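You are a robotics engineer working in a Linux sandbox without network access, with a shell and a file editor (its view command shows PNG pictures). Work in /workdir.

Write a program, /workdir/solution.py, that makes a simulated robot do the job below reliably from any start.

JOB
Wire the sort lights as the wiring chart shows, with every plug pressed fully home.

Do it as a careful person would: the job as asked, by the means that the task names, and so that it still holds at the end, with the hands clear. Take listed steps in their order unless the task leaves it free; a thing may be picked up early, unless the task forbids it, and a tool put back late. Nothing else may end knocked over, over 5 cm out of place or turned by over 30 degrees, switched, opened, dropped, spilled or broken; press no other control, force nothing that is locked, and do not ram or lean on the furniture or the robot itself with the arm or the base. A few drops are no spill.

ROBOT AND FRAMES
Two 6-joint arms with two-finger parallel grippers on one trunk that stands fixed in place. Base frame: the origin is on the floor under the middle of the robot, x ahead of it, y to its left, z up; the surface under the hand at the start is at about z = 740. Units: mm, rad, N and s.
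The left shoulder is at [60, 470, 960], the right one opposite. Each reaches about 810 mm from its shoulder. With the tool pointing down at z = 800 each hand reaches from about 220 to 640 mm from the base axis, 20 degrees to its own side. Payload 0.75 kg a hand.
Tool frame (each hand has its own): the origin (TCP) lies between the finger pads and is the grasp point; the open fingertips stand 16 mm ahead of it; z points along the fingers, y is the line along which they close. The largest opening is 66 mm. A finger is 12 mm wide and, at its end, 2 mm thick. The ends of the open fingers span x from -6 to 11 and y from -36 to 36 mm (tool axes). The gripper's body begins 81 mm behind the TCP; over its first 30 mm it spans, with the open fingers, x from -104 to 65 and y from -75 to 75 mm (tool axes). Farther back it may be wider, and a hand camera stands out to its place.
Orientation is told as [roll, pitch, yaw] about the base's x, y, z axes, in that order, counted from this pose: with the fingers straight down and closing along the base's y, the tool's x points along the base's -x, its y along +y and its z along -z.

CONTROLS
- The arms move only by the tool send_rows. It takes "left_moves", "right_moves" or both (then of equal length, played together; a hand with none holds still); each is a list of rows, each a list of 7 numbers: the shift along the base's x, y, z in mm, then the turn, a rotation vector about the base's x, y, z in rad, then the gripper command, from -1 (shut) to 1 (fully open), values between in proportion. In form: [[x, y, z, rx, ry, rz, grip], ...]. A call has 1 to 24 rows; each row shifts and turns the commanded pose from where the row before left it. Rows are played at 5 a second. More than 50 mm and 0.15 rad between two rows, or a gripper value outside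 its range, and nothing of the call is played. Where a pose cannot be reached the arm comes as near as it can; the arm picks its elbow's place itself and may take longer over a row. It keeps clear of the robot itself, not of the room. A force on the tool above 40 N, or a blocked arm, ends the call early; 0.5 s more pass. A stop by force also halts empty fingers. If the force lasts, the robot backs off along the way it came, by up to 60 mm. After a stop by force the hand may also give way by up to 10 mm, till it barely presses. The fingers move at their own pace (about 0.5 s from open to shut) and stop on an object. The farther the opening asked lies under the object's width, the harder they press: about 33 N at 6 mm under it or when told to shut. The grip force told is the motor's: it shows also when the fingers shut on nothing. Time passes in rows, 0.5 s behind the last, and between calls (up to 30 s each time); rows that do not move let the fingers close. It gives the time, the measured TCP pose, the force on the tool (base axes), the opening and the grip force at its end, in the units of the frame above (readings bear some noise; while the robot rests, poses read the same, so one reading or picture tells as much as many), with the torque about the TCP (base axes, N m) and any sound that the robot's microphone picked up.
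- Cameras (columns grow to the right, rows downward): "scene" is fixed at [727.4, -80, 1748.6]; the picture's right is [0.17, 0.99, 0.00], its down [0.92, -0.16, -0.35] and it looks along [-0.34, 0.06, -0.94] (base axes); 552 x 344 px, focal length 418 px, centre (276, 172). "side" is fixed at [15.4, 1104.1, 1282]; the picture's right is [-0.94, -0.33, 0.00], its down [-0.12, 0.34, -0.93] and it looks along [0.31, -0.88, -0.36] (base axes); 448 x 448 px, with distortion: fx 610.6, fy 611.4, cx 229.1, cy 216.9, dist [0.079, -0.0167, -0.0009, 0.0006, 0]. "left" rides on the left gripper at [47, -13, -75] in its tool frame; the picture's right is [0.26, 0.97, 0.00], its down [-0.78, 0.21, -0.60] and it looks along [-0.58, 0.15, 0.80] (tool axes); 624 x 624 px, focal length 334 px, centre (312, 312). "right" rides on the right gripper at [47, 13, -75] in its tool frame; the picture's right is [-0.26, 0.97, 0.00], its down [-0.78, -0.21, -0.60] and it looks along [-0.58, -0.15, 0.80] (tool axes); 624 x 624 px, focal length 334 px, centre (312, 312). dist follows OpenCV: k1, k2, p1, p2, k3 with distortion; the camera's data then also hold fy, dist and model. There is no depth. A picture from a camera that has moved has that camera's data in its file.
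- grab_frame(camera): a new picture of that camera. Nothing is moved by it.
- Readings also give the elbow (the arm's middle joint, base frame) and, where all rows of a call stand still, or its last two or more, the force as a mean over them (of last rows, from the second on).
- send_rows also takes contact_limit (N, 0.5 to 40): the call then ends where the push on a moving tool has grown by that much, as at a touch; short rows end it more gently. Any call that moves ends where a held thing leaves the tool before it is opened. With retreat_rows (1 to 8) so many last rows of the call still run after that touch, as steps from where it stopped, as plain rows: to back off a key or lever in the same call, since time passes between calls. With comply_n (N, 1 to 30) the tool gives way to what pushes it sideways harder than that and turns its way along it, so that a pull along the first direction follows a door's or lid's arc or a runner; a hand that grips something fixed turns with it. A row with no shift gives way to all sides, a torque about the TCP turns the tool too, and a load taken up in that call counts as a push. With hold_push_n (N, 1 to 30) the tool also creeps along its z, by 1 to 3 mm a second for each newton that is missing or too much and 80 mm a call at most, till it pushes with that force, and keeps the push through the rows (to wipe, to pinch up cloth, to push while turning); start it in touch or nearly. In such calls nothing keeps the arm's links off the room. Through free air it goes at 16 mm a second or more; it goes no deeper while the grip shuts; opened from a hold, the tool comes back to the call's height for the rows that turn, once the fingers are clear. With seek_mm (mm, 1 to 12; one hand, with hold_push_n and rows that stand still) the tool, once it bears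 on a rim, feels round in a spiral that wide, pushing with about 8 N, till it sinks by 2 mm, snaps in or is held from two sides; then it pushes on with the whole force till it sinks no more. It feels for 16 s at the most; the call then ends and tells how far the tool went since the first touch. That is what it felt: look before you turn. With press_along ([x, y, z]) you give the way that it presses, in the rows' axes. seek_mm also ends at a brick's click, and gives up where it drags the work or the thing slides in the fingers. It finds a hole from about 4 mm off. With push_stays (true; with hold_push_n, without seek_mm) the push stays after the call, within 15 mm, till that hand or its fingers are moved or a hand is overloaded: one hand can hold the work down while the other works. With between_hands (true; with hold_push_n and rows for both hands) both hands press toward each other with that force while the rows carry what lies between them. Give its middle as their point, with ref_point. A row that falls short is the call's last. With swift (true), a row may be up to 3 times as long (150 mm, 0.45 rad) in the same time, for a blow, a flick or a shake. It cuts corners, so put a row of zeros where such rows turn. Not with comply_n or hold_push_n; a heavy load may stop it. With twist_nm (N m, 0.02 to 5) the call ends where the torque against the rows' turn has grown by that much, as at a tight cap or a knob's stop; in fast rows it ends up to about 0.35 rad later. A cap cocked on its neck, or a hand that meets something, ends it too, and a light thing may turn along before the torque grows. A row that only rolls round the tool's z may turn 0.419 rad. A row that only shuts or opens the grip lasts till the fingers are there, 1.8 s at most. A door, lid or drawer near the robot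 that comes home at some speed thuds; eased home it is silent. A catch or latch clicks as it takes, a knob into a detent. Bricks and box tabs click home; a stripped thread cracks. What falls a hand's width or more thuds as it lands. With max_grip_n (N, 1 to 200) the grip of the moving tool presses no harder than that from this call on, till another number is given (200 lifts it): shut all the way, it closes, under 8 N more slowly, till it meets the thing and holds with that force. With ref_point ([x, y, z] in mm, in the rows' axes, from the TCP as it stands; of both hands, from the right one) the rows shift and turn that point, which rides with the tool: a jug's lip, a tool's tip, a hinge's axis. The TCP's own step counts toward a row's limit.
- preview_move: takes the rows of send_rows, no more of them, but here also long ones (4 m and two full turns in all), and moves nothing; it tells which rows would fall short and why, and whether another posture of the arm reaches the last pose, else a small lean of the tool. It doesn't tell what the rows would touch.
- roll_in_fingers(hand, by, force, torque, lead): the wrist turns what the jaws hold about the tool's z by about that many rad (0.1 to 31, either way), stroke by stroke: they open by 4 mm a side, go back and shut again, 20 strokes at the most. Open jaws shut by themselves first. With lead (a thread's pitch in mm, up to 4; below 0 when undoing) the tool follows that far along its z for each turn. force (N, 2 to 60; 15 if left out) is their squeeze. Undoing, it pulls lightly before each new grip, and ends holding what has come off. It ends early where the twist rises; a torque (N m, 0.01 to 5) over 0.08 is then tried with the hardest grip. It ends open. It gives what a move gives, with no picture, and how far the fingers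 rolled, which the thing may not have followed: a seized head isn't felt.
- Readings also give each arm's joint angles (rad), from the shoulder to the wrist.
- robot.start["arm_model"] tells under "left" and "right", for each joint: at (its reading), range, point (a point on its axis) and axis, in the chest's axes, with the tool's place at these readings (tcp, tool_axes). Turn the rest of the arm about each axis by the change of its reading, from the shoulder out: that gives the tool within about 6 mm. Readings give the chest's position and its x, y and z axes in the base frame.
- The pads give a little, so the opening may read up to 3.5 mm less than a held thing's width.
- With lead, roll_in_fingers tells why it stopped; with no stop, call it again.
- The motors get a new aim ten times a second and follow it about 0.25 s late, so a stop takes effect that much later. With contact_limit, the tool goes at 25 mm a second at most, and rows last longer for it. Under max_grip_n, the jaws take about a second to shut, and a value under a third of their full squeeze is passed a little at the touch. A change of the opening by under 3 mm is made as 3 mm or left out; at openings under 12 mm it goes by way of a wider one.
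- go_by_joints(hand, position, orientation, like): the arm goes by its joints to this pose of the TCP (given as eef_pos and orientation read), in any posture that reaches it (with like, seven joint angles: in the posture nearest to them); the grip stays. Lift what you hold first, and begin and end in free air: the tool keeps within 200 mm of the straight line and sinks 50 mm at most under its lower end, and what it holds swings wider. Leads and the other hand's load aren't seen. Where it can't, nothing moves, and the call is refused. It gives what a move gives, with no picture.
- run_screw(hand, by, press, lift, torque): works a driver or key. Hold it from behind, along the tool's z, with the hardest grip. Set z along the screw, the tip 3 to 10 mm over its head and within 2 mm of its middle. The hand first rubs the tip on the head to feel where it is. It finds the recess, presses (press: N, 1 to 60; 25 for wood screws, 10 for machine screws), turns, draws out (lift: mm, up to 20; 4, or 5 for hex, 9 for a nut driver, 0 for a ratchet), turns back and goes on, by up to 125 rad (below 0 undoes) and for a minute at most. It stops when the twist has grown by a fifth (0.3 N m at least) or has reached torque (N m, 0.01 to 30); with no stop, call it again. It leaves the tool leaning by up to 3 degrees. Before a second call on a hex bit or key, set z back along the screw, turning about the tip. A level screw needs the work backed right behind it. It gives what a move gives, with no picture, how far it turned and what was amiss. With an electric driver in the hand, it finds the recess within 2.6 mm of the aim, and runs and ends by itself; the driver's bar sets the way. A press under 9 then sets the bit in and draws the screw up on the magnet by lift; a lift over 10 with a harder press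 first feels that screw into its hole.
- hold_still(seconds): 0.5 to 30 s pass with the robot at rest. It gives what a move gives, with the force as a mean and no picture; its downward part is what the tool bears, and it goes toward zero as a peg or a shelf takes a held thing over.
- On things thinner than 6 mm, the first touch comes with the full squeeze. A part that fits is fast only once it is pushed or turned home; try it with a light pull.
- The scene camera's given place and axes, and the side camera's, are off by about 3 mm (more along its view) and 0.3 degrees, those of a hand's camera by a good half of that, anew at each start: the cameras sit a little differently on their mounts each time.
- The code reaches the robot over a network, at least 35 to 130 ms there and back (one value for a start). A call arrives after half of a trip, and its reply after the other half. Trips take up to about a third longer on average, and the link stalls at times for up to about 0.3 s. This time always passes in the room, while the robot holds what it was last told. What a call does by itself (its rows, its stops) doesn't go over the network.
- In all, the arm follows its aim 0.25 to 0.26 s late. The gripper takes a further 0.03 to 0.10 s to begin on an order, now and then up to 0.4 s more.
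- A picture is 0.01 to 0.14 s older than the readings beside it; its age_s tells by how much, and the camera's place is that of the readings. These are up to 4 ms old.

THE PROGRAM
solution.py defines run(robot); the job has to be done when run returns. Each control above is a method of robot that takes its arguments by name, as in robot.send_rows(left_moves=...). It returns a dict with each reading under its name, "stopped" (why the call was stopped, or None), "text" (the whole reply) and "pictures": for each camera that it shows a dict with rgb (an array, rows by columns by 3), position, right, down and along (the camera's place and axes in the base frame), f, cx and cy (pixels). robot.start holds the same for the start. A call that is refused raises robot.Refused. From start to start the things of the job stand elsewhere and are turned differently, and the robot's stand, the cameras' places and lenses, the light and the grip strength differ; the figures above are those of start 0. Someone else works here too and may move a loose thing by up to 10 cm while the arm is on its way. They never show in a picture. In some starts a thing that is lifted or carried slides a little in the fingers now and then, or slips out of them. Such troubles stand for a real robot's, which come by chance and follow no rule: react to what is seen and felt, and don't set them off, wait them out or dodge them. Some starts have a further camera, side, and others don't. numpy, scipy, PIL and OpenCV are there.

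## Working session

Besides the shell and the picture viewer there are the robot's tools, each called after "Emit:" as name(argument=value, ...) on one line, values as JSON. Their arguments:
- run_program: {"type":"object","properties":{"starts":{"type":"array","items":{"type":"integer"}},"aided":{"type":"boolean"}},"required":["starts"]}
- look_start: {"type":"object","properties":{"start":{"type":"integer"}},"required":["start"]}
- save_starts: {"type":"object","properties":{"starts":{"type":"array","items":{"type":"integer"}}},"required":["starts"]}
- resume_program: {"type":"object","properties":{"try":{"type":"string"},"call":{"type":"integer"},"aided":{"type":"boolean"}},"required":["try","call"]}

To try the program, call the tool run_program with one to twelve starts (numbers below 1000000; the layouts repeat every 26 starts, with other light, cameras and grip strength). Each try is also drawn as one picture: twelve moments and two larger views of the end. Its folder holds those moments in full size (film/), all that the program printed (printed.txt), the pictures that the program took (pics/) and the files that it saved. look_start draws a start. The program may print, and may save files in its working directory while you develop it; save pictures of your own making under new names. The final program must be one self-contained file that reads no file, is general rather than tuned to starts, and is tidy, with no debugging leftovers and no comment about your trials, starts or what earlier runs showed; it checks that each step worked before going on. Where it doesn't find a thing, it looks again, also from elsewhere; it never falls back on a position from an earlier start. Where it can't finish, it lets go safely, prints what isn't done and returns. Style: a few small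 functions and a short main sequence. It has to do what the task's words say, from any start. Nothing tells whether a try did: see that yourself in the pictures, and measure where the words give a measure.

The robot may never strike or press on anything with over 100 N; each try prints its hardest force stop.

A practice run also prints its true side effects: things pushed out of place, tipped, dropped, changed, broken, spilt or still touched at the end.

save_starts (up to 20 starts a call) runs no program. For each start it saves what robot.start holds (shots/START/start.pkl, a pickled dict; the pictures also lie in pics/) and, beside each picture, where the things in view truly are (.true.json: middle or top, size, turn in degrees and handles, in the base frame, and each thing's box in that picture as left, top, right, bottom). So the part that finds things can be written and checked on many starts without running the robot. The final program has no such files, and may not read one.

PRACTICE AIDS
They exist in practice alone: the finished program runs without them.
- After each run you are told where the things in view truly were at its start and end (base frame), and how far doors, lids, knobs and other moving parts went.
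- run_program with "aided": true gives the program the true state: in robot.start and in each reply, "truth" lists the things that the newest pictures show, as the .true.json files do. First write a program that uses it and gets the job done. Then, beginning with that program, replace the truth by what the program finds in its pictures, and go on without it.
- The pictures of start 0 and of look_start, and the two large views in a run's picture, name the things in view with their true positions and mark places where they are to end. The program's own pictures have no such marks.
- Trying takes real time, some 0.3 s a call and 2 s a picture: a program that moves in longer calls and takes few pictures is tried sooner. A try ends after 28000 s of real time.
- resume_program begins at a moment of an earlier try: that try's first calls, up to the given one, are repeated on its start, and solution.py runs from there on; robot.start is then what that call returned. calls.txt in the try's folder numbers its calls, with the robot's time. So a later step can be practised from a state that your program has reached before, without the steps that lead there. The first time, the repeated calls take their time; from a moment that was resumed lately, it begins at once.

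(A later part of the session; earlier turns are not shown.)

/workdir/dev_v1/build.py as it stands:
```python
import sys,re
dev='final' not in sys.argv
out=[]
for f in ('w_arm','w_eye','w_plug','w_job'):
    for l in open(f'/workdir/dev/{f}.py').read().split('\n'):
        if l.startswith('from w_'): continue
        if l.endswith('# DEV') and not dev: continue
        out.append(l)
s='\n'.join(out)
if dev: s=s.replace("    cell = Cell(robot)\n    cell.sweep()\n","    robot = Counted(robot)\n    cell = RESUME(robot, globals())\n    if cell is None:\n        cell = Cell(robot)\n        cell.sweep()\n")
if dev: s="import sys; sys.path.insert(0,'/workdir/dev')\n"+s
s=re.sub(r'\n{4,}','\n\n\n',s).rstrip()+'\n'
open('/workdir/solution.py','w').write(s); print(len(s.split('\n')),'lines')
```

```bash
cd /workdir && wc -l dev/w_*.py && cat dev/w_job.py
```

```text
  307 dev/w_arm.py
  193 dev/w_cell.py
  242 dev/w_eye.py
  751 dev/w_job.py
  249 dev/w_plug.py
 1742 total
from w_cell import *

# ---------------------------------------------------------------------------------------------------------------------
# Finding the plug that is to be seated next

# Where a lead's loose plug is looked for: distance before the row, aside from the seated one, and least merit.
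SEARCH = ((100, 0, 1.5), (110, 120, 1.5), (110, -120, 1.5), (210, 0, 0.5), (70, 50, 0.5), (70, -50, 0.5),
          (130, 190, 0), (130, -190, 0))


def measured(cell, seen):
    """The full pose of a spotted plug, from a closer look if need be; None if it is no plug."""
    plug = fit_lying([seen.view], seen)
    if plug.score < 0.6 or np.linalg.norm(plug.middle() - plug.view.place) > 330:
        again = [each for each in cell.look_for_plugs(patch(seen.middle(), 40, 40), 210)
                 if each.kind == seen.kind and same_place(each, seen, 20)]
        plug = max((fit_lying([each.view], each) for each in again), key=SCORE, default=None)
    if plug is None or plug.score < 0.45:
        cell.loose = apart_from(cell.loose, [seen], 8)
        return None
    return plug


def fellows(cell, plug):
    """The other loose plugs of the same kind."""
    return [other for other in apart_from(cell.loose, [plug]) if other.kind == plug.kind]


def cord_end(cell, plug):
    """Where a plug's cord is seen to lead: 1 onto the units, -1 to another loose plug, 0 out of sight."""
    path = trace_cord(plug.view, plug)
    for other in fellows(cell, plug):
        near = np.linalg.norm(plug.view.on_plane(path, BENCH + 7) - other.middle(), axis=1) < 8
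        if near.argmax() > max(25, len(path) - 9):
            return -1
    return int(plug.view.on_plane(path, TOP)[:, 0].max() > cell.survey.state[0] + FRONT + 4)


def partner_of(cell, plug):
    """The loose plug that lies abreast of this one, and so most likely belongs to its lead; or None."""
    def mismatch(other):
        along, aside, _ = (other.middle() - plug.middle()) @ plug.level_axes()
        return abs(along) + 0.2 * abs(aside) + 100 * np.linalg.norm(other.axes[:2, 0] - plug.axes[:2, 0])

    return min((other for other in fellows(cell, plug) if mismatch(other) < 70), key=mismatch, default=None)


def bend_of(cell, plug):
    """To which side of a plug its cord turns: 1 to the left, -1 to the right, 0 if that is not known."""
    partner = partner_of(cell, plug)
    return np.sign(np.cross(plug.axes[:, 0], partner.middle() - plug.middle())[2]) if partner else 0


def find_lead(cell, kind, names):
    """The plugs of the loose lead of this kind that lies nearest to these sockets."""
    def known():
        return sorted((plug for plug in cell.loose if plug.kind == kind), key=lambda plug: abs(plug.middle()[1] - y))

    y = np.mean([cell.socket(name)[1] for name in names])
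    half_done = sum(KINDS[name] == kind for name in cell.seated) % 2
    for attempt in range(7):
        if not known() or attempt == 3:
            cell.sweep()
            continue
        nearest = known()[0]
        middle = (nearest.middle() + (partner_of(cell, nearest) or nearest).middle()) / 2
        found = cell.look_for_plugs(patch(middle - 30 * X, 70, 70), 230)
        cell.loose = [plug for plug in cell.loose if not (half_done and plug in found and cord_end(cell, plug) > 0)]
        left = known()
        if left and left[0] in found:
            plugs = [measured(cell, plug) for plug in left if plug in found and same_place(plug, left[0], 75)]
            if any(plugs):
                return [plug for plug in plugs if plug]
    raise Lost(f'no {kind} lead is found')


def find_free_end(cell, kind, name):
    """The loose plug of the lead that sits in this socket."""
    def merit(plug):
        if kind != 'link':
            return 2 + plug.score
        expected = same_place(plug, cell.expected, 30) and plug.axes[:, 0] @ cell.expected.axes[:, 0] > 0.7
        unmoved, paired = any(same_place(plug, old, 8) for old in cell.untouched), partner_of(cell, plug) is not None
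        return 2 * cord_end(cell, plug) - plug.axes[0, 0] + expected - 1.5 * unmoved - paired

    likely, y = cell.expected.middle() + 15 * X, cell.socket(name)[1]
    elsewhere = [(cell.bench(before, y + aside), least) for before, aside, least in SEARCH]
    for middle, least in ((likely, 1.5), *elsewhere, (likely, -0.9)):
        found = [plug for plug in cell.look_for_plugs(patch(middle, 90, 100), 270, 0.2 * X - Z)
                 if plug.kind == kind and np.linalg.norm(plug.middle() - cell.socket(name)) < 340]
        LOG('  merits', *[(round(merit(plug), 1), cord_end(cell, plug)) for plug in found])  # DEV
        for seen in sorted((plug for plug in found if merit(plug) > least), key=merit, reverse=True):
            plug = measured(cell, seen)
            if plug:
                cell.expected = plug
                return [plug]
    raise Lost(f'the other end of the lead in {name} is not found')


# ---------------------------------------------------------------------------------------------------------------------
# Planning a grasp, and the way from it to a socket

GRIP_BACK, GRIP_AHEAD = 20.0, 8.5  # the grip lies so far behind the body's front face, and so far ahead of the TCP
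HOVER = 24.0  # height of the tip over a socket while the plug is measured
UPRIGHT = np.c_[-Z, -Y, -X]  # the axes of a seated plug
TURNS = {'link': (0, 180), 'scanner': (0, 180), 'power': (0, -30, 30, -60, 60)}  # degrees at which a plug goes in
Grasp = namedtuple('Grasp', 'cost plug arm lean pose posture')


def held_pose(kind, lean, by_faces=False):
    """A plug in the fingers, leaning from their line toward the camera (degrees), held by its sides or its faces."""
    along = rot(np.radians(lean) * Y) @ Z
    wide = np.cross(along, -Y) if by_faces else -Y
    return Plug(kind, GRIP_AHEAD * Z + GRIP_BACK * along, np.c_[along, wide, np.cross(along, wide)])


def edgewise(held):
    """Whether the fingers hold a plug by its broad faces."""
    return abs(held.axes[1, 1]) < 0.7


def crooked(arm, held):
    """Whether the fingers have caught a plug by its corners."""
    return arm.opening > BODY[held.kind][1] - 0.2


def tool_for(held, place, axes):
    """The tool pose that puts a held plug at this place, with these axes."""
    R = axes @ held.axes.T
    return place - R @ held.place, R


def drawn_back(pose, back, up=0):
    """A tool pose moved back along the fingers, and up."""
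    p, R = pose
    return p - back * R[:, 2] + up * Z, R


def grasp_pose(plug, lean, skew):
    """The tool pose in which the fingers close level on a lying plug, turned from its line by skew (degrees)."""
    along = rot(np.radians(skew) * Z) @ plug.axes[:, 0]
    level, place = unit(np.cross(Z, along)), plug.at(-GRIP_BACK * X) + GRIP_BACK * along
    return tool_for(held_pose(plug.kind, lean), place, np.c_[along, level, np.cross(along, level)])


def seated_pose(cell, name, turn):
    """Place and axes of a plug that is home in this socket, turned by so many degrees."""
    return cell.socket(name), rot((cell.survey.state[3] + np.radians(turn)) * Z) @ UPRIGHT


def free_room(cell, places):
    """How far these places are from the other loose plugs and from the cords behind them."""
    clutter = np.array([other.at(-back * X) for other in cell.untouched for back in range(0, 181, 30)] + [9999 * X])
    return min(np.linalg.norm((clutter - place)[:, :2], axis=1).min() for place in places)


def landing_place(cell, first, second, bend):
    """A free place for the lead's other plug to come down, best on the side away from the cord's bend."""
    def merit(y):
        room = free_room(cell, [cell.bench(before, y) for before in (200, 160, 120)])
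        astray, inward = abs(y - a - np.clip(b - a, -100, 100) / 2), max(0, 110 - y * np.sign(b))
        return min(room, 75) - 0.25 * astray - 0.5 * inward + 0.4 * np.clip(bend * (a - y), -30, 50)

    a, b = cell.socket(first)[1], cell.socket(second)[1]
    return cell.bench(215, max(cell.before_row(a + np.arange(-110, 111, 10)), key=merit))


def lifting(held, pose, whole):
    """The poses that raise a plug from the bench, or its whole lead."""
    p, R = pose
    poses = [[(p + 60 * Z - 10 * R[:, 2] * (X + Y), rot(yaw * Z) @ R, 4 * abs(yaw)) for yaw in (0, -0.3, 0.3)]]
    if whole:
        poses.append([(np.r_[(p - back * R @ held.axes[:, 0])[:2], 1000], rot(angle * R[:, 1]) @ R,
                       abs(back - 40) / 40 + abs(angle - 0.25)) for back in (0, 40, 90) for angle in (-0.3, 0.25, 0.6)])
    return poses


def trailing(arm, landing, end):
    """The poses that let a hanging plug down at the landing place, and trail its cord toward the end pose."""
    p, R = end
    midway = (landing + p) / 2 * (X + Y) + 940 * Z
    stages = (landing + 290 * Z - 20 * X, 1), (landing + 240 * Z - 20 * X, 1), (midway, 2)
    return [[(place - 50 * pitch * X, rot(yaw * Z) @ rot(pitch * Y) @ R, weight * (pitch + abs(yaw)))
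             for pitch in (0, 0.35, 0.7) for yaw in (0, 0.5 * arm.sign)] for place, weight in stages]


def entries(cell, arm, held, names):
    """Cost, socket and turn of the ways in which this hand can push its plug home."""
    for name, turn in itertools.product(names, TURNS[held.kind]):
        home = tool_for(held, *seated_pose(cell, name, turn))
        strains = [strain(q) for q in arm.postures(*home) if roomy(q)]
        if strains and cell.clearance(*home) > (3.5 if edgewise(held) else 2):
            outer = abs(cell.socket(name)[1]) > min(abs(cell.socket(other)[1]) for other in names)
            yield 1.5 * min(strains) + 2 * (1 - unit(home[1][:2, 2])[0]) + 1.5 * outer, name, turn


def plan_carry(cell, arm, held, pose, names, bend, start=None):
    """Postures, socket, turn and landing place of the best way from the pose of a grasp to above a socket; or None."""
    whole = len(names) == 2
    for _, name, turn in sorted(entries(cell, arm, held, names)):
        hover = drawn_back(tool_for(held, *seated_pose(cell, name, turn)), 0, HOVER + SHELL[held.kind][0])
        landing = landing_place(cell, name, *set(names) - {name}, bend) if whole else None
        poses = lifting(held, pose, whole) + (trailing(arm, landing, hover) if whole else []) + [[(*hover, 0)]]
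        _, keys = route(arm, [[(*pose, 0)]] + poses) if start is None else route(arm, poses, start)
        if keys:
            return keys, name, turn, landing
    return None


def crowding(plug):
    """How much of other leads lies where the fingers have to go."""
    clutter = np.maximum.reduce([lead_mask(plug.view, kind) for kind in BODY])
    beside = [(a - GRIP_BACK, k * (BODY[plug.kind][1] / 2 + b), -4)
              for a in range(-9, 10, 3) for b in (6, 8, 10, 12) for k in (1, -1)]
    return float(sample(clutter, plug.view.project(plug.at(np.array(beside)))).mean())


def grasps(cell, plug, arm):
    """Every way for this arm to take a plug; ways that have failed cost more."""
    crowd, earlier = 12 * crowding(plug), [old for old in cell.tried if same_place(old.plug, plug, 12)]
    for lean, skew in itertools.product(range(44, 125, 4), (0, -12, 12)):
        pose = grasp_pose(plug, lean, skew)
        near = drawn_back(pose, 32, 6)
        room = min(cell.clearance(*pose), cell.clearance(*near))
        failed = sum(2 + 2 * (old.arm is arm and abs(lean - old.lean) < 7) for old in earlier)
        cost = crowd + failed + abs(skew) / 3 + ((lean - 56) / 10) ** 2 + 3 * ramp(room, 15, 3)
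        for q in arm.postures(*pose) if room > 3 else []:
            if roomy(q) and arm.straight(q, *near):
                yield Grasp(cost + strain(q), plug, arm, lean, pose, q)


def plan_grasp(cell, plugs, names):
    """The grasp that leads best to one of the sockets or, failing that, lets the plug be laid elsewhere."""
    options = []
    for plug, arm in itertools.product(plugs, cell.arms):
        bend = bend_of(cell, plug) if len(names) == 2 else 0
        for grasp in grasps(cell, plug, arm):
            options.append((grasp.cost + 12, grasp, None))
            for cost, name, _ in sorted(entries(cell, arm, held_pose(plug.kind, grasp.lean), names))[:1]:
                onward = np.sign(sum(SOCKETS[other] - SOCKETS[name] for other in names))
                options.append((grasp.cost + cost + 0.8 * bend * onward, grasp, bend))
    for _, grasp, bend in sorted(options, key=COST):
        if bend is None or plan_carry(cell, grasp.arm, held_pose(grasp.plug.kind, grasp.lean), grasp.pose, names, bend):
            return grasp
    raise Trouble('no hand can take the plug')


# ---------------------------------------------------------------------------------------------------------------------
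# Taking a plug up, and laying it down

def found_again(view, plug):
    """The plug as a near view shows it, which may be some way from where it was expected."""
    found, span = fit_lying([plug.view, view], plug), np.arange(-60, 60, 1.5)
    if found.score < 0.62:
        spotted = spot_plugs(view, plug.kind, plug.middle()[0] + span, plug.middle()[1] + span)
        found = max([found] + [fit_lying([view], seen) for seen in spotted if same_place(seen, plug, 22)], key=SCORE)
    KEEP('near', view, plug=found, before=plug)  # DEV
    LOG('near', found.score, found.middle(), describe(found), 'was', plug.middle(), describe(plug))  # DEV
    if found.score < 0.45 or not same_place(found, plug, 22) or unit(found.axes[:2, 0]) @ unit(plug.axes[:2, 0]) < 0.93:
        raise Trouble('the plug is not where it was seen')
    return found


def come_near(cell, grasp, names):
    """Look at the plug from just above it, and amend the grasp by what that shows."""
    def cost(other):
        on_side = plug.kind != 'power' and abs(plug.axes[2, 1]) > 0.75
        useless = not any(entries(cell, arm, held_pose(plug.kind, other.lean, on_side), names))
        return other.cost + abs(other.lean - grasp.lean) / 5 + 5 * useless

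    arm, opening = grasp.arm, BODY[grasp.plug.kind][1] + 18
    near = arm.solve(*drawn_back(grasp.pose, 32, 6), grasp.posture)
    high = arm.solve(*drawn_back(grasp.pose, 50, 45), grasp.posture)
    cell.go(arm, near if high is None or np.abs(high - near).max() > 1 else high)
    arm.grip = opening / 33 - 1
    arm.travel(arm.swing(arm.q, near))
    if abs(arm.opening - opening) > 4:
        arm.set_opening(opening)
    plug = found_again(cell.picture(arm), grasp.plug)
    options = [other for other in grasps(cell, plug, arm) if arm.straight(arm.q, *drawn_back(other.pose, 22))]
    if not options:
        raise Trouble('the hand cannot take the plug as it lies')
    return min(options, key=cost)


def descend(arm, p, R):
    """Bring the open fingers down round a lying plug; one that lands on something else is spread to wipe it aside."""
    floor = BENCH - 16 * R[2, 2] + 6 * abs(R[2, 0])
    p = np.r_[p[:2], max(p[2], floor)]
    arm.line(p - 22 * R[:, 2], R, 8)
    arm.line(p - 12 * R[:, 2], R, 6)
    arm.settle(0 * Z, p - 9 * R[:, 2], R, 1.3, 3)
< truncated lines 300-418 >
...before=expected)  # DEV
    LOG('held', found.score, (found.place - expected.place) @ expected.axes, np.degrees(turn_of(expected.axes.T @ found.axes)))  # DEV
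    return found.carried(-R.T @ p, R.T)


def socket_in_view(cell, view, name, turn=0):
    """Place of the socket and axes for its plug, as this picture shows them."""
    place, axes = seated_pose(cell, name, turn)
    if view.change is None:
        return place, axes
    seen_from, back = view.place + view.change[:3], rot(-view.change[3:])
    LOG('socket', name, view.place + back @ (place - seen_from) - place, np.degrees(view.change[3:]))  # DEV
    return view.place + back @ (place - seen_from), back @ axes


def probe(arm, held, socket, goal, R):
    """Set the tip down at the goal and press; tells whether the plug has gone in."""
    tip, length = held.tip(), SHELL[held.kind][0]
    arm.line(goal + 10 * Z - R @ tip, R, 6)
    arm.line(goal + 4 * Z - R @ tip, R, 3)
    arm.settle(tip, goal + 2 * Z, R, 0.7)
    arm.nudge(tip, goal - 2 * Z, R)
    for force, least in ((6, -3), (11, 0.14 * length), (14, 0.25 * length), (17, 0.36 * length), (19, 0.4 * length)):
        arm.push(tip, force)
        p, A = arm.pose()
        depth = socket[2] - (p + A @ tip)[2]
        LOG('  probe', goal - socket, force, p + A @ tip - socket, np.degrees(turn_of(A @ R.T)), arm.reply[arm.side + '_force'], arm.snapped)  # DEV
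        if arm.snapped or depth > 0.7 * length:
            break
        if depth < least:
            arm.push(tip, 0)
            return False
    return True


def insert(cell, arm, held, name, turn):
    """From above the socket: line the plug up and feel it into the hole."""
    CHECK(cell, 'hover', arm=arm, held=held, name=name, turn=turn)  # DEV
    arm.snapped = False
    for offsets in PROBES:
        view = cell.picture(arm)
        held = held_in_view(arm, view, held)
        socket, axes = socket_in_view(cell, view, name, turn)
        home, R = tool_for(held, socket, axes)
        if held.score < 0.2 or cell.clearance(home, R) < 0:
            raise Trouble('the plug sits badly in the fingers')
        ahead = unit(R[:, 2] * (X + Y))
        for forth, aside in offsets:
            if probe(arm, held, socket, socket + forth * ahead + aside * np.cross(Z, ahead), R):
                return
        arm.line(home + (HOVER + SHELL[held.kind][0]) * Z, R, 8)
    raise Trouble(f'the plug does not find the socket {name}')


def let_go(arm, kind):
    """Ease off, open the fingers a little and draw them back."""
    if arm.aim is not None:
        arm.push(0 * Z, 0)
    arm.set_opening(BODY[kind][1] + 13)
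    arm.back_off(50, 14)


def standing(cell, view, name):
    """The plug that stands in a socket and how high it is above home; None if there is none."""
    kind, (socket, axes) = KINDS[name], socket_in_view(cell, view, name)
    plug = fit_near(view, Plug(kind, socket + 2 * Z, axes), np.array([6, 0.8, 0.6, 0.05, 0.05, 0.03]),
                    [(sink, 0, 0, 0, 0, 0) for sink in (2, -2, -6)])
    filled = sample(lead_mask(view, kind), view.project(plug.middle() + CORNERS * [4, 3, 9])).mean()
    KEEP('stand', view, plug=plug)  # DEV
    LOG('standing', name, plug.score, filled, plug.place - socket, np.degrees(turn_of(axes.T @ plug.axes)))  # DEV
    plug.place[2] = max(plug.place[2], socket[2])
    return (plug, plug.place[2] - socket[2]) if filled > 0.5 else (None, np.inf)


def press_back(arm, plug):
    """Push on a standing plug's back with a fingertip on either side of its cord, and rock it till it snaps."""
    back, R = plug.at(-BODY[plug.kind][0] * X), arm.pose()[1]
    arm.line(back + 7 * Z - R @ (FINGER_CORNER + 25 * Z), R, 12)
    arm.line(back + 7 * Z - R @ FINGER_CORNER, R, 8)
    arm.settle(FINGER_CORNER, back + 3 * Z, R, 0.9)
    arm.set_opening(8)
    arm.nudge(FINGER_CORNER, back - Z, R)
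    for force in (7, 13, 18, 22, 24, 26, 28, 30, 31):
        height = arm.pose()[0][2]
        arm.push(FINGER_CORNER, force)
        LOG('  back', force, arm.pose()[0] + arm.pose()[1] @ FINGER_CORNER - back, arm.reply[arm.side + '_force'], arm.opening, arm.snapped)  # DEV
        if (arm.snapped and force > 22 or arm.force > 32) and height - arm.pose()[0][2] < 0.4:
            break
    for size, way in itertools.product((6, 10), (Y, -Y, X, -X)):
        snapped = arm.snapped
        arm.push(FINGER_CORNER, force - 2 * (arm.force > 32), size * way * (not snapped))
        LOG('  rock', size * way, arm.pose()[0] + arm.pose()[1] @ FINGER_CORNER - back, arm.reply[arm.side + '_force'], arm.opening, arm.snapped)  # DEV
        if snapped:
            return


def still_standing(cell, view, name):
    """The plug in a socket and its gap; a socket that turns out empty is noted as such."""
    cell.home.discard(name)
    plug, gap = standing(cell, view, name)
    if plug is None:
        cell.seated.remove(name)
        raise Trouble(f'the plug has not stayed in {name}')
    return plug, gap


def press_home(cell, arm, name):
    """With the open hand just before a socket: press its plug till it has been heard to snap and is seen to be home."""
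    plug, _ = still_standing(cell, cell.picture(arm), name)
    for presses in range(1, 5):
        CHECK(cell, 'back', arm=arm, plug=plug, name=name)  # DEV
        try:
            press_back(arm, plug)
        except Trouble as trouble:
            print(f'pressing in {name}: {trouble}')
            LOG('TROUBLE in press', trouble)  # DEV
        let_go(arm, plug.kind)
        plug, gap = still_standing(cell, cell.picture(arm), name)
        if arm.snapped and gap < HOME_GAP + 0.7 * presses:
            cell.home.add(name)
            return


def seat(cell, arm, held, names, anchor, bend):
    """Bring the held plug to one of these sockets and press it home, or at least lay it where that can be done.

    anchor is the socket in which the lead's other plug sits, if any.
    """
    origin = arm.pose()
    try:
        plan = None if crooked(arm, held) else plan_carry(cell, arm, held, origin, names, bend, arm.q)
        if plan is None:
            raise Trouble('this hand cannot bring the plug to its socket as it holds it')
        keys, name, turn, landing = plan
        LOG('CARRY', name, turn, landing, bend, 'Q' if edgewise(held) else '')  # DEV
        if not anchor:
            cell.expected = cell.lying(held.kind, 140, landing[1], 180)
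        for q in keys[1:]:
            arm.travel(cell.way(arm, q, 15, 30 if anchor and q is keys[-1] else 0))
        insert(cell, arm, held, name, turn)
    except Trouble:
        LOG('TROUBLE holding', __import__('sys').exc_info()[1], arm.opening)  # DEV
        if arm.opening > 9:
            lay_down(cell, arm, held, names, anchor, origin)
        elif not anchor:
            cell.loose = [plug for plug in cell.loose if plug.kind != held.kind]
        raise
    cell.seated.append(name)
    let_go(arm, held.kind)
    press_home(cell, arm, name)
    LOG('SEATED', name, arm.reply['time_s'], *['PROUD'] * (name not in cell.home))  # DEV


def come_before(cell, name, distance):
    """Bring an open hand so far before a seated plug; gives the arm and the turn with which it would hold the plug."""
    held, opening = held_pose(KINDS[name], 56), BODY[KINDS[name]][1] + 13
    options = [(cost, turn, arm) for arm in cell.arms for cost, _, turn in entries(cell, arm, held, [name])]
    _, turn, arm = min(options, key=COST, default=(0, 0, cell.arms[int(cell.socket(name)[1] < 0)]))
    postures = arm.postures(*drawn_back(tool_for(held, *seated_pose(cell, name, turn)), distance, 14))
    if not postures:
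        raise Trouble(f'no hand reaches {name}')
    cell.go(arm, min(postures, key=lambda q: strain(q) + 0.2 * np.abs(q - arm.q).sum()))
    if abs(arm.opening - opening) > 5:
        arm.set_opening(opening)
    return arm, turn


def pull_out(arm, held, p, R):
    """Take a seated plug in this pose, and pull till it is out."""
    arm.line(p - 16 * R[:, 2], R, 8)
    arm.settle(0 * Z, p - 12 * R[:, 2], R, 1.0, 4)
    arm.line(p, R, 4)
    arm.set_opening(0)
    for force, way in zip(range(6, 47, 2), itertools.cycle((Y, X, -Y, -X))):
        arm.push(held.tip(), -force, 3 * way * (force > 20))
        LOG('  pull', force, arm.pose()[0] - p, arm.reply[arm.side + '_force'], arm.opening)  # DEV
        if arm.pose()[0][2] > p[2] + SHELL[held.kind][0]:
            return
    raise Trouble('the plug does not come out')


# ---------------------------------------------------------------------------------------------------------------------
# The job

CHART = [  # the wiring chart: the kind of each lead, and its two sockets
    ('link', 'B OUT', 'C IN'), ('link', 'C OUT', 'D IN'), ('link', 'D OUT', 'BUZZER IN'), ('link', 'A OUT', 'B IN'),
    ('link', 'CONTROLLER OUT', 'A IN'), ('scanner', 'SCANNER DATA', 'CONTROLLER DATA'),
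    ('power', 'POWER DC', 'CONTROLLER DC')]
KINDS = {name: kind for kind, *names in CHART for name in names}


def progress(cell, names):
    """Those of a lead's sockets that are still empty, and the one that is not."""
    waiting = [name for name in names if name not in cell.seated]
    return waiting, next((name for name in names if name in cell.seated), None)


def plug_in(cell, kind, names, anchor):
    """Find a plug for one of these sockets, take it and seat it."""
    grasp = plan_grasp(cell, find_free_end(cell, kind, anchor) if anchor else find_lead(cell, kind, names), names)
    plug, bend = grasp.plug, bend_of(cell, grasp.plug)
    LOG('PLAN', names, grasp.arm.side, grasp.lean, plug.middle(), describe(plug), plug.score, crowding(plug), grasp.posture, grasp.cost)  # DEV
    cell.untouched = apart_from(cell.loose, [plug] if anchor else [plug, partner_of(cell, plug) or plug])
    held = pick(cell, grasp, names)
    cell.loose = list(cell.untouched)
    seat(cell, grasp.arm, held, names, anchor, bend)


def plug_anew(cell, name):
    """Pull a seated plug out and seat it again; that also lays its lead's other plug afresh, if this is loose."""
    LOG('ANEW', name)  # DEV
    arm, turn = come_before(cell, name, 50)
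    view, held = cell.picture(arm), held_pose(KINDS[name], 56)
    still_standing(cell, view, name)
    pull_out(arm, held, *tool_for(held, *socket_in_view(cell, view, name, turn)))
    cell.seated.remove(name)
    seat(cell, arm, held, *progress(cell, next(names for _, *names in CHART if name in names)), 0)


def press_again(cell, name):
    """Go back to a seated plug and press it home; if it will not go, plug it in anew."""
    LOG('AGAIN', name)  # DEV
    arm, _ = come_before(cell, name, 50)
    arm.snapped = name in cell.home and standing(cell, cell.picture(arm), name)[1] < 2.5
    press_home(cell, arm, name)
    if name not in cell.home:
        plug_anew(cell, name)


def work_free(cell, arm):
    """Lift a hand gently. While a cord holds it back: give the cord slack, turn the hand another way, and try again."""
    p, R = arm.pose()
    loops = [np.mean([cell.socket(name)[1] for name in names]) for _, *names in CHART if not progress(cell, names)[0]]
    toward = np.clip(min((y - p[1] for y in loops), key=abs, default=0), -100, 100)
    slack, heading = cell.bench(75, p[1] + toward) + 85 * Z, np.degrees(np.arctan2(-R[0, 1], R[1, 1]))
    for yaw, tilt in ((0, 0), (70, 0), (0, 30), (-70, 0), (0, -30), (90, 30), (0, 0), (-90, 30), (0, 0)):
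        p, R = arm.pose()
        if arm.creep(p + (parking_place(arm.sign) - p) * [0.3, 0.3, 1], R):
            arm.hindered = False
            return
        KEEP('dbg', cell.picture(arm))  # DEV
        arm.creep((arm.pose()[0] + slack) / 2, R)
        arm.creep(slack, tool_axes(heading + yaw, tilt))
    raise Caught(f'something holds the {arm.side} hand fast')


def recover(cell, task, trouble):
    """Say what went wrong, open the hand that was at work and lift it clear."""
    print(f'{task}: {trouble}')
    LOG('TROUBLE', trouble)  # DEV
    for arm in cell.busy:
        try:
            arm.set_opening(max(arm.opening, 32))
            if arm.pose()[0][2] < 900:
                arm.back_off(35, 40)
        except Trouble as further:
            print(f'lifting the {arm.side} hand: {further}')
        if arm.hindered:
            LOG('WORK FREE', arm.side)  # DEV
            work_free(cell, arm)


def survey_bench(cell):
    """Learn the errors of the arms, and where the leads lie."""
    for step in (cell.calibrate, cell.sweep):
        for _ in range(3):
            try:
                step()
                break
            except MISHAPS as trouble:
                recover(cell, 'looking over the bench', trouble)


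def connect(cell, kind, names):
    """Put the two plugs of one lead into these sockets."""
    failures = 0
    for _ in range(24):
        waiting, anchor = progress(cell, names)
        if not waiting:
            return
        CHECK(cell, 'step')  # DEV
        try:
            if anchor and failures >= 7:
                failures = 0
                plug_anew(cell, anchor)
            else:
                plug_in(cell, kind, waiting, anchor)
            failures = 0
        except MISHAPS as trouble:
            failures += 7 if isinstance(trouble, Lost) else 1
            recover(cell, ' - '.join(names), trouble)
            if isinstance(trouble, Lost) and not anchor:
                return


def check_row(cell):
    """Look along the seated plugs, and see to those that are not home."""
    view, faced = None, np.inf
    for name in sorted(cell.seated, key=SOCKETS.get):
        box = cell.socket(name) + 15 * Z + CORNERS * [7, 9, 15]
        try:
            if abs(SOCKETS[name] - faced) > 60 or sample(view.free, view.project(box)).min() < 1:
                view, faced = cell.picture(come_before(cell, name, 100)[0]), SOCKETS[name]
            if standing(cell, view, name)[1] > HOME_GAP or name not in cell.home:
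                press_again(cell, name)
        except MISHAPS as trouble:
            recover(cell, name, trouble)


def wire(cell):
    """Connect all leads, and go over them again while a plug is not home."""
    for _ in range(3):
        for kind, *names in CHART:
            connect(cell, kind, names)
        CHECK(cell, 'final')  # DEV
        check_row(cell)
        if len(cell.home) == len(SOCKETS):
            return


def finish(cell):
    """Take both hands clear, and say what is not done."""
    for arm in cell.arms:
        try:
            if arm.hindered:
                work_free(cell, arm)
            cell.park(arm)
        except (Trouble, Caught) as trouble:
            print(f'parking the {arm.side} arm: {trouble}')
    missing = ', '.join(name for name in SOCKETS if name not in cell.home)
    print(f'Not done: no plug is home in {missing}.' if missing else 'All leads are wired and their plugs are home.')


def run(robot):
    cell = Cell(robot)
    try:
        survey_bench(cell)
        wire(cell)
    except Caught as trouble:
        print(f'The job is left: {trouble}.')
    finish(cell)
```

```bash
cd /workdir && cat dev/w_arm.py dev/ed.py dev/build.py
```

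```text
"""Wire the sort lights: put the seven leads into the sockets that the chart names, and press every plug home.

The arms are soft and their readings are off, so the program first learns their errors from pictures of the row of
units, and refines them with every later picture. For each socket it then finds a plug by its colour and outline,
takes it by its sides, measures it in the fingers, feels it into the hole and presses on its back till it snaps.
At the end it looks at every plug again. Units are mm, rad and N, unless degrees are named.
"""
import copy
import itertools
from collections import namedtuple
from operator import attrgetter, itemgetter

import cv2
import numpy as np
from scipy.ndimage import map_coordinates
from scipy.spatial.transform import Rotation
from devlog import *  # DEV

X, Y, Z = np.eye(3)
CORNERS = np.array(list(itertools.product((-1, 1), repeat=3)), float)
COST, SCORE = itemgetter(0), attrgetter('score')


class Trouble(Exception):
    """A step did not work, and has to be made anew."""


class Lost(Trouble):
    """A plug is found nowhere on the bench."""


class Caught(Exception):
    """A hand cannot be got free without force, so that the job has to be left."""


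MISHAPS = Trouble, ValueError, IndexError, cv2.error  # the last three come of a picture that makes no sense


def rot(vector):
    return cv2.Rodrigues(np.asarray(vector, float))[0]


def turn_of(R):
    return Rotation.from_matrix(R).as_rotvec()


def unit(vector):
    return vector / np.linalg.norm(vector)


def ramp(value, low, high):
    """0 at low, 1 at high, and in proportion between them."""
    return np.clip((value - low) / (high - low), 0, 1)


def slopes(function, x, step):
    """A function's value at x, and its Jacobian there."""
    base, steps = function(x), np.broadcast_to(step, len(x))
    return base, np.transpose([(function(x + h * e) - base) / h for e, h in zip(np.eye(len(x)), steps)])


# ---------------------------------------------------------------------------------------------------------------------
# The arms

DOWN = np.diag([-1.0, 1.0, -1.0])
UPPER_ARM, FOREARM, HAND = np.array([59.55, 0.0, 300.0]), 300.0, 199.7
LIMITS = np.array([[-3.05, -1.81, 0.04, -3.05, -1.83, -3.05], [3.05, 1.22, 3.10, 3.05, 2.19, 3.05]])
STIFFNESS = np.array([175, 200, 300, 40, 80, 16.0])  # N m per rad
LEAD_LOW = np.array([-0.002, -0.044, -0.012, -0.004, -0.002, -0.005])  # aim less angle, while a joint turns back
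LEAD_HIGH = np.array([0.002, -0.006, 0.003, 0.003, 0.006, 0.003])  # the same, while it turns on


def tool_axes(yaw=0.0, tilt=0.0, roll=0.0):
    """Fingers down, leant forward by tilt, turned by yaw and rolled about themselves (degrees)."""
    yaw, tilt, roll = np.radians([yaw, tilt, roll])
    return rot(yaw * Z) @ rot(-tilt * Y) @ DOWN @ rot(roll * Z)


def shoulder(sign):
    return np.array([60.0, -470.0 * sign, 960.0])


def parking_place(sign):
    return np.array([360.0, -440.0 * sign, 1010.0])


def forward(sign, q):
    """Tool place, tool axes and Jacobian of an arm; sign is -1 for the left one."""
    R, at, axes, points = np.eye(3), shoulder(sign), [], []
    links = 0 * Z, UPPER_ARM, FOREARM * Z, 0 * Z, 0 * Z, HAND * Z
    for angle, axis, link in zip(q, (sign * Z, Y, Y, sign * Z, Y, sign * Z), links):
        axes.append(R @ axis)
        points.append(at)
        R = R @ rot(axis * angle)
        at = at + R @ link
    return at, R, np.vstack([np.cross(axes, at - np.array(points)).T, np.transpose(axes)])


def inverse(sign, p, R):
    """The two elbow-up postures for a tool pose, or none if it is out of reach."""
    wrist = p - HAND * R[:, 2] - shoulder(sign)
    upper, reach = np.linalg.norm(UPPER_ARM), np.linalg.norm(wrist)
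    bend = (reach ** 2 - upper ** 2 - FOREARM ** 2) / (2 * upper * FOREARM)
    if abs(bend) > 0.985:
        return []
    bend, slant, heading = np.arccos(bend), np.arctan2(UPPER_ARM[0], UPPER_ARM[2]), np.arctan2(wrist[1], wrist[0])
    lift = np.arctan2(np.hypot(wrist[0], wrist[1]), wrist[2])
    lift = lift - np.arctan2(FOREARM * np.sin(bend), upper + FOREARM * np.cos(bend)) - slant
    M = (rot(heading * Z) @ rot((lift + bend + slant) * Y)).T @ R
    return [np.array([sign * heading, lift, bend + slant, sign * np.arctan2(k * M[1, 2], k * M[0, 2]),
                      k * np.arccos(np.clip(M[2, 2], -1, 1)), sign * np.arctan2(k * M[2, 1], -k * M[2, 0])])
            for k in (1, -1)]


class Arm:
    """An arm that is moved in true coordinates; its soft joints are led by what their friction and weight take."""

    def __init__(self, robot, side):
        self.robot, self.side, self.sign = robot, side, -1 if side == 'left' else 1
        self.offsets, self.shift = np.zeros(6), np.zeros(3)
        self.grip, self.aim, self.snapped, self.hindered = 1.0, None, False, False
        self.take(robot.start)

    def take(self, reply):
        """Note the readings of a reply, and whether a plug was heard to snap in."""
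        self.reply = reply
        self.q = np.delete(reply[self.side + '_joint angles'], 2)
        self.opening, self.force = reply[self.side + '_opening'], np.linalg.norm(reply[self.side + '_force'])
        sounds = [line for line in reply.get('text', '').split('\n') if line.startswith('heard')]
        [LOG('HEARD', line) for line in sounds]  # DEV
        self.snapped |= any('snap' in sound or 'click' in sound for sound in sounds)

    def hindrance(self, why):
        """Note that the arm was kept from its aim, and give the trouble to raise."""
        self.aim, self.hindered = None, True
        return Trouble(why)

    def forward(self, q):
        p, R, J = forward(self.sign, q + self.offsets)
        return p + self.shift, R, J

    def pose(self):
        p, R, _ = self.forward(self.q)
        return p + self.reply[self.side + '_eef_pos'] - forward(self.sign, self.q)[0], R

    def distance_to(self, q):
        return np.linalg.norm(self.pose()[0] - self.forward(q)[0])

    def postures(self, p, R):
        found = [q - self.offsets for q in inverse(self.sign, p - self.shift, R)]
        return [q for q in found if np.all((q > LIMITS[0] + 0.04) & (q < LIMITS[1] - 0.04))]

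    def solve(self, p, R, near):
        return min(self.postures(p, R), key=lambda q: np.abs(q - near).sum(), default=None)

    def straight(self, q, p, R, step=25.0):
        """Postures along a straight line from posture q to a pose; None if the wrist would have to flip."""
        a, A, _ = self.forward(q)
        shift, turn, path = p - a, turn_of(R @ A.T), [q]
        count = int(max(np.linalg.norm(shift) / step, np.linalg.norm(turn) / 0.1)) + 1
        for t in np.arange(1, count + 1) / count:
            path.append(self.solve(a + t * shift, rot(t * turn) @ A, path[-1]))
            if path[-1] is None or np.abs(path[-1] - path[-2]).max() > 0.6:
                return None
        return path[1:]

    def swing(self, q, goal, hump=0.0):
        """Postures that turn the wrist's joints evenly while the tool goes straight, or over a hump, to the goal."""
        a, b, path = self.forward(q)[0], self.forward(goal)[0], []
        count = int(max(np.linalg.norm(b - a) / 28, np.abs(goal - q).max() / 0.13)) + 1
        for t in np.arange(1, count + 1) / count:
            between, wanted = q + t * (goal - q), a + t * (b - a) + hump * np.sin(np.pi * t) * Z
            for _ in range(3):
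                p, _, J = self.forward(between)
                between[:3] += np.linalg.solve(J[:3, :3].T @ J[:3, :3] + 3000 * np.eye(3), J[:3, :3].T @ (wanted - p))
                between[2] = max(between[2], 0.5)
            path.append(between)
        return path[:-1] + [goal]

    def jump(self, q):
        """Go to a posture by the joints; False if the robot refuses."""
        aim = q + np.where(q > self.q, LEAD_HIGH, LEAD_LOW)
        p, R, _ = forward(self.sign, aim)
        try:
            self.take(self.robot.go_by_joints(hand=self.side, position=p.tolist(), like=np.insert(aim, 2, 0).tolist(),
                                              orientation=Rotation.from_matrix(R @ DOWN).as_euler('xyz').tolist()))
        except self.robot.Refused:
            LOG('REFUSED', self.side, self.q, q, self.forward(q)[0])  # DEV
            return False
        LOG('jump', self.side, self.forward(q)[0], q, self.q - q, self.reply['time_s'])  # DEV
        if self.reply['stopped']:
            raise self.hindrance(self.reply['stopped'])
        self.aim = aim
        return True

    def send(self, rows, **options):
        moves = {self.side + '_moves': [[*map(float, row), self.grip] for row in rows]}
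        try:
            self.take(self.robot.send_rows(**moves, **options))
        except self.robot.Refused as refusal:
            self.aim = None
            raise Trouble(str(refusal)) from refusal
        if self.reply['stopped']:
            raise self.hindrance(self.reply['stopped'])

    def play(self, aims):
        """Send the rows that lead the joints' aim through these angles."""
        poses, rows = [forward(self.sign, q) for q in [self.aim, *aims]], []
        for (a, A, _), (b, B, _) in zip(poses, poses[1:]):
            row = np.r_[b - a, turn_of(B @ A.T)]
            parts = int(max(np.linalg.norm(row[:3]) / 49, np.linalg.norm(row[3:]) / 0.148)) + 1
            rows += [row / parts] * parts
        for i in range(0, len(rows), 24):
            self.send(rows[i:i + 24])
        self.aim = aims[-1]

    def follow(self, path):
        """Go through these postures by rows; the aim is forgotten if the arm ends far from the last."""
        if self.aim is None:
            self.aim = self.q + (LEAD_LOW + LEAD_HIGH) / 2
        aims, lead = [], np.clip(self.aim - self.q, LEAD_LOW, LEAD_HIGH)
        for a, b in zip([self.q, *path], path):
            lead = np.where(b - a > 2e-4, LEAD_HIGH, np.where(b - a < -2e-4, LEAD_LOW, lead))
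            aims.append(b + lead)
        self.play(aims)
        if self.distance_to(path[-1]) > 11:
            self.aim = None
        LOG('follow', self.side, len(path), self.forward(path[-1])[0], path[-1], self.q - path[-1], self.reply['time_s'])  # DEV

    def travel(self, path):
        """Go along a path in free air; by the joints, piece by piece, where the wrist is nearly straight."""
        bends = np.array([self.q, *path])[:, 4]
        if self.aim is not None and (bends.min() > 0.25 or bends.max() < -0.25):
            self.follow(path)
        else:
            for piece in np.array_split(np.array(path), len(path) // 7 + 1):
                if not self.jump(piece[-1]):
                    self.follow(piece)
        if self.aim is None or np.abs(self.q - path[-1]).max() > 0.25:
            self.jump(path[-1])
        if self.distance_to(path[-1]) > 30:
            raise self.hindrance('the arm has not arrived')

    def line(self, p, R, step=20.0):
        """Go straight to a pose, in rows of about this length."""
        path = self.straight(self.q, p, R, step)
        if path is None:
            raise Trouble('the hand has no straight way')
        if self.aim is not None or not self.jump(path[-1]):
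            self.follow(path)
        if self.aim is None:
            raise self.hindrance('the arm has not arrived')

    def back_off(self, back, up):
        """Draw the hand upward and, as far as its reach allows, back along its fingers, whatever it was last told."""
        p, R = self.pose()
        shifts = [up * Z - share * back * R[:, 2] for share in (1, 0.6, 0.3, 0)]
        shift = next((shift for shift in shifts if any(q[2] > 0.5 for q in self.postures(p + shift, R))), shifts[-1])
        self.aim = None
        self.send([np.r_[shift, 0 * Z] / 3] * 3)

    def creep(self, p, R):
        """Go slowly toward a pose, but not against a resistance; tells whether the way was free."""
        a, A = self.pose()
        self.aim = None
        try:
            self.send([np.r_[p - a, turn_of(R @ A.T)] / 24] * 24, contact_limit=22)
        except Trouble:
            LOG('  creep stopped', p, self.pose()[0], self.reply[self.side + '_force'], self.reply['stopped'])  # DEV
            return False
        LOG('  creep', p, self.pose()[0], self.reply[self.side + '_force'], self.reply['time_s'])  # DEV
        return True

    def set_opening(self, opening):
        self.grip = max(opening / 33.0 - 1.0, -1.0)
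        self.send([np.zeros(6)])

    def nudge(self, point, goal, R):
        """One small correction that brings a point (in tool axes) to the goal; it stirs only joints that need it."""
        a, A = self.pose()
        J, weight = self.forward(self.q)[2], np.array([1, 1, 0.5, 60, 60, 60])
        J[:3] += np.cross(J[3:].T, A @ point).T
        J, error = J * weight[:, None], np.r_[goal - a - A @ point, turn_of(R @ A.T)] * weight
        need, lead = np.linalg.solve(J.T @ J + 300 * np.eye(6), J.T @ error), self.aim - self.q
        lead = np.where(need > 0, np.clip(lead, LEAD_HIGH - 0.002, LEAD_HIGH + 0.012),
                        np.clip(lead, LEAD_LOW - 0.012, LEAD_LOW + 0.002))
        stirred = np.abs(need) > [0.0007, 0.002, 0.002, 0.003, 0.002, 0.004]
        self.play([np.where(stirred, self.q + need + lead, self.aim + 0.5 * need)])

    def settle(self, point, goal, R, within, tries=8):
        """Correct till a point (in tool axes) is this near to the goal, seen from above."""
        for _ in range(tries):
            a, A = self.pose()
            error = a + A @ point - goal
            LOG('  settle', error)  # DEV
            if np.linalg.norm(error[:2]) < within and error[2] < 1.5:
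                return
            self.nudge(point, goal + np.clip(error[2], -2, 0) * Z, R)

    def push(self, point, force, aside=0 * X):
        """Bear down, or pull up, with this force at a point (in tool axes), and lean aside with that one."""
        _, R, J = self.forward(self.q)
        way, load = np.linalg.lstsq(J, np.r_[-Z, 0 * Z], rcond=1e-4)[0] * np.sign(force), aside - force * Z
        lead = (LEAD_LOW + LEAD_HIGH) / 2 + (LEAD_HIGH - LEAD_LOW) / 2 * np.tanh(way / 5e-4)
        aim = self.q + lead + J.T @ np.r_[load, np.cross(R @ point, load)] / 1000 / STIFFNESS
        self.play([(self.aim + aim) / 2, aim])

import re
def sub(f,a,b,n=1):
    s=open(f).read(); assert s.count(a)>=1,(f,a); s=s.replace(a,b) if n==0 else s.replace(a,b,n); open(f,'w').write(s)
def func(f,name,new,indent=''):
    s=open(f).read()
    m=re.search(r'^'+indent+r'def '+name+r'\(.*?(?=^'+(indent+r'def |^class |^def ' if indent else r'def |^class |^[A-Z_]+ = ')+r'|\Z)',s,re.S|re.M); assert m,name
    tail=re.search(r'\n*\Z',m.group(0)).group(0)
    open(f,'w').write(s[:m.start()]+new.strip('\n')+tail+s[m.end():])
import sys,re
dev='final' not in sys.argv
out=[]
for f in ('w_arm','w_eye','w_plug','w_cell','w_job'):
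    for l in open(f'/workdir/dev/{f}.py').read().split('\n'):
        if l.startswith('from w_'): continue
        if l.endswith('# DEV') and not dev: continue
        out.append(l)
s='\n'.join(out)
if dev: s=s.replace("    cell = Cell(robot)\n    try:\n        survey_bench(cell)\n","    robot = Counted(robot)\n    old = RESUME(robot, globals())\n    cell = old or Cell(robot)\n    try:\n        old or survey_bench(cell)\n")
if dev: s="import sys; sys.path.insert(0,'/workdir/dev')\n"+s
s=re.sub(r'\n{4,}','\n\n\n',s).rstrip()+'\n'
open('/workdir/solution.py','w').write(s); print(len(s.split('\n')),'lines')
```

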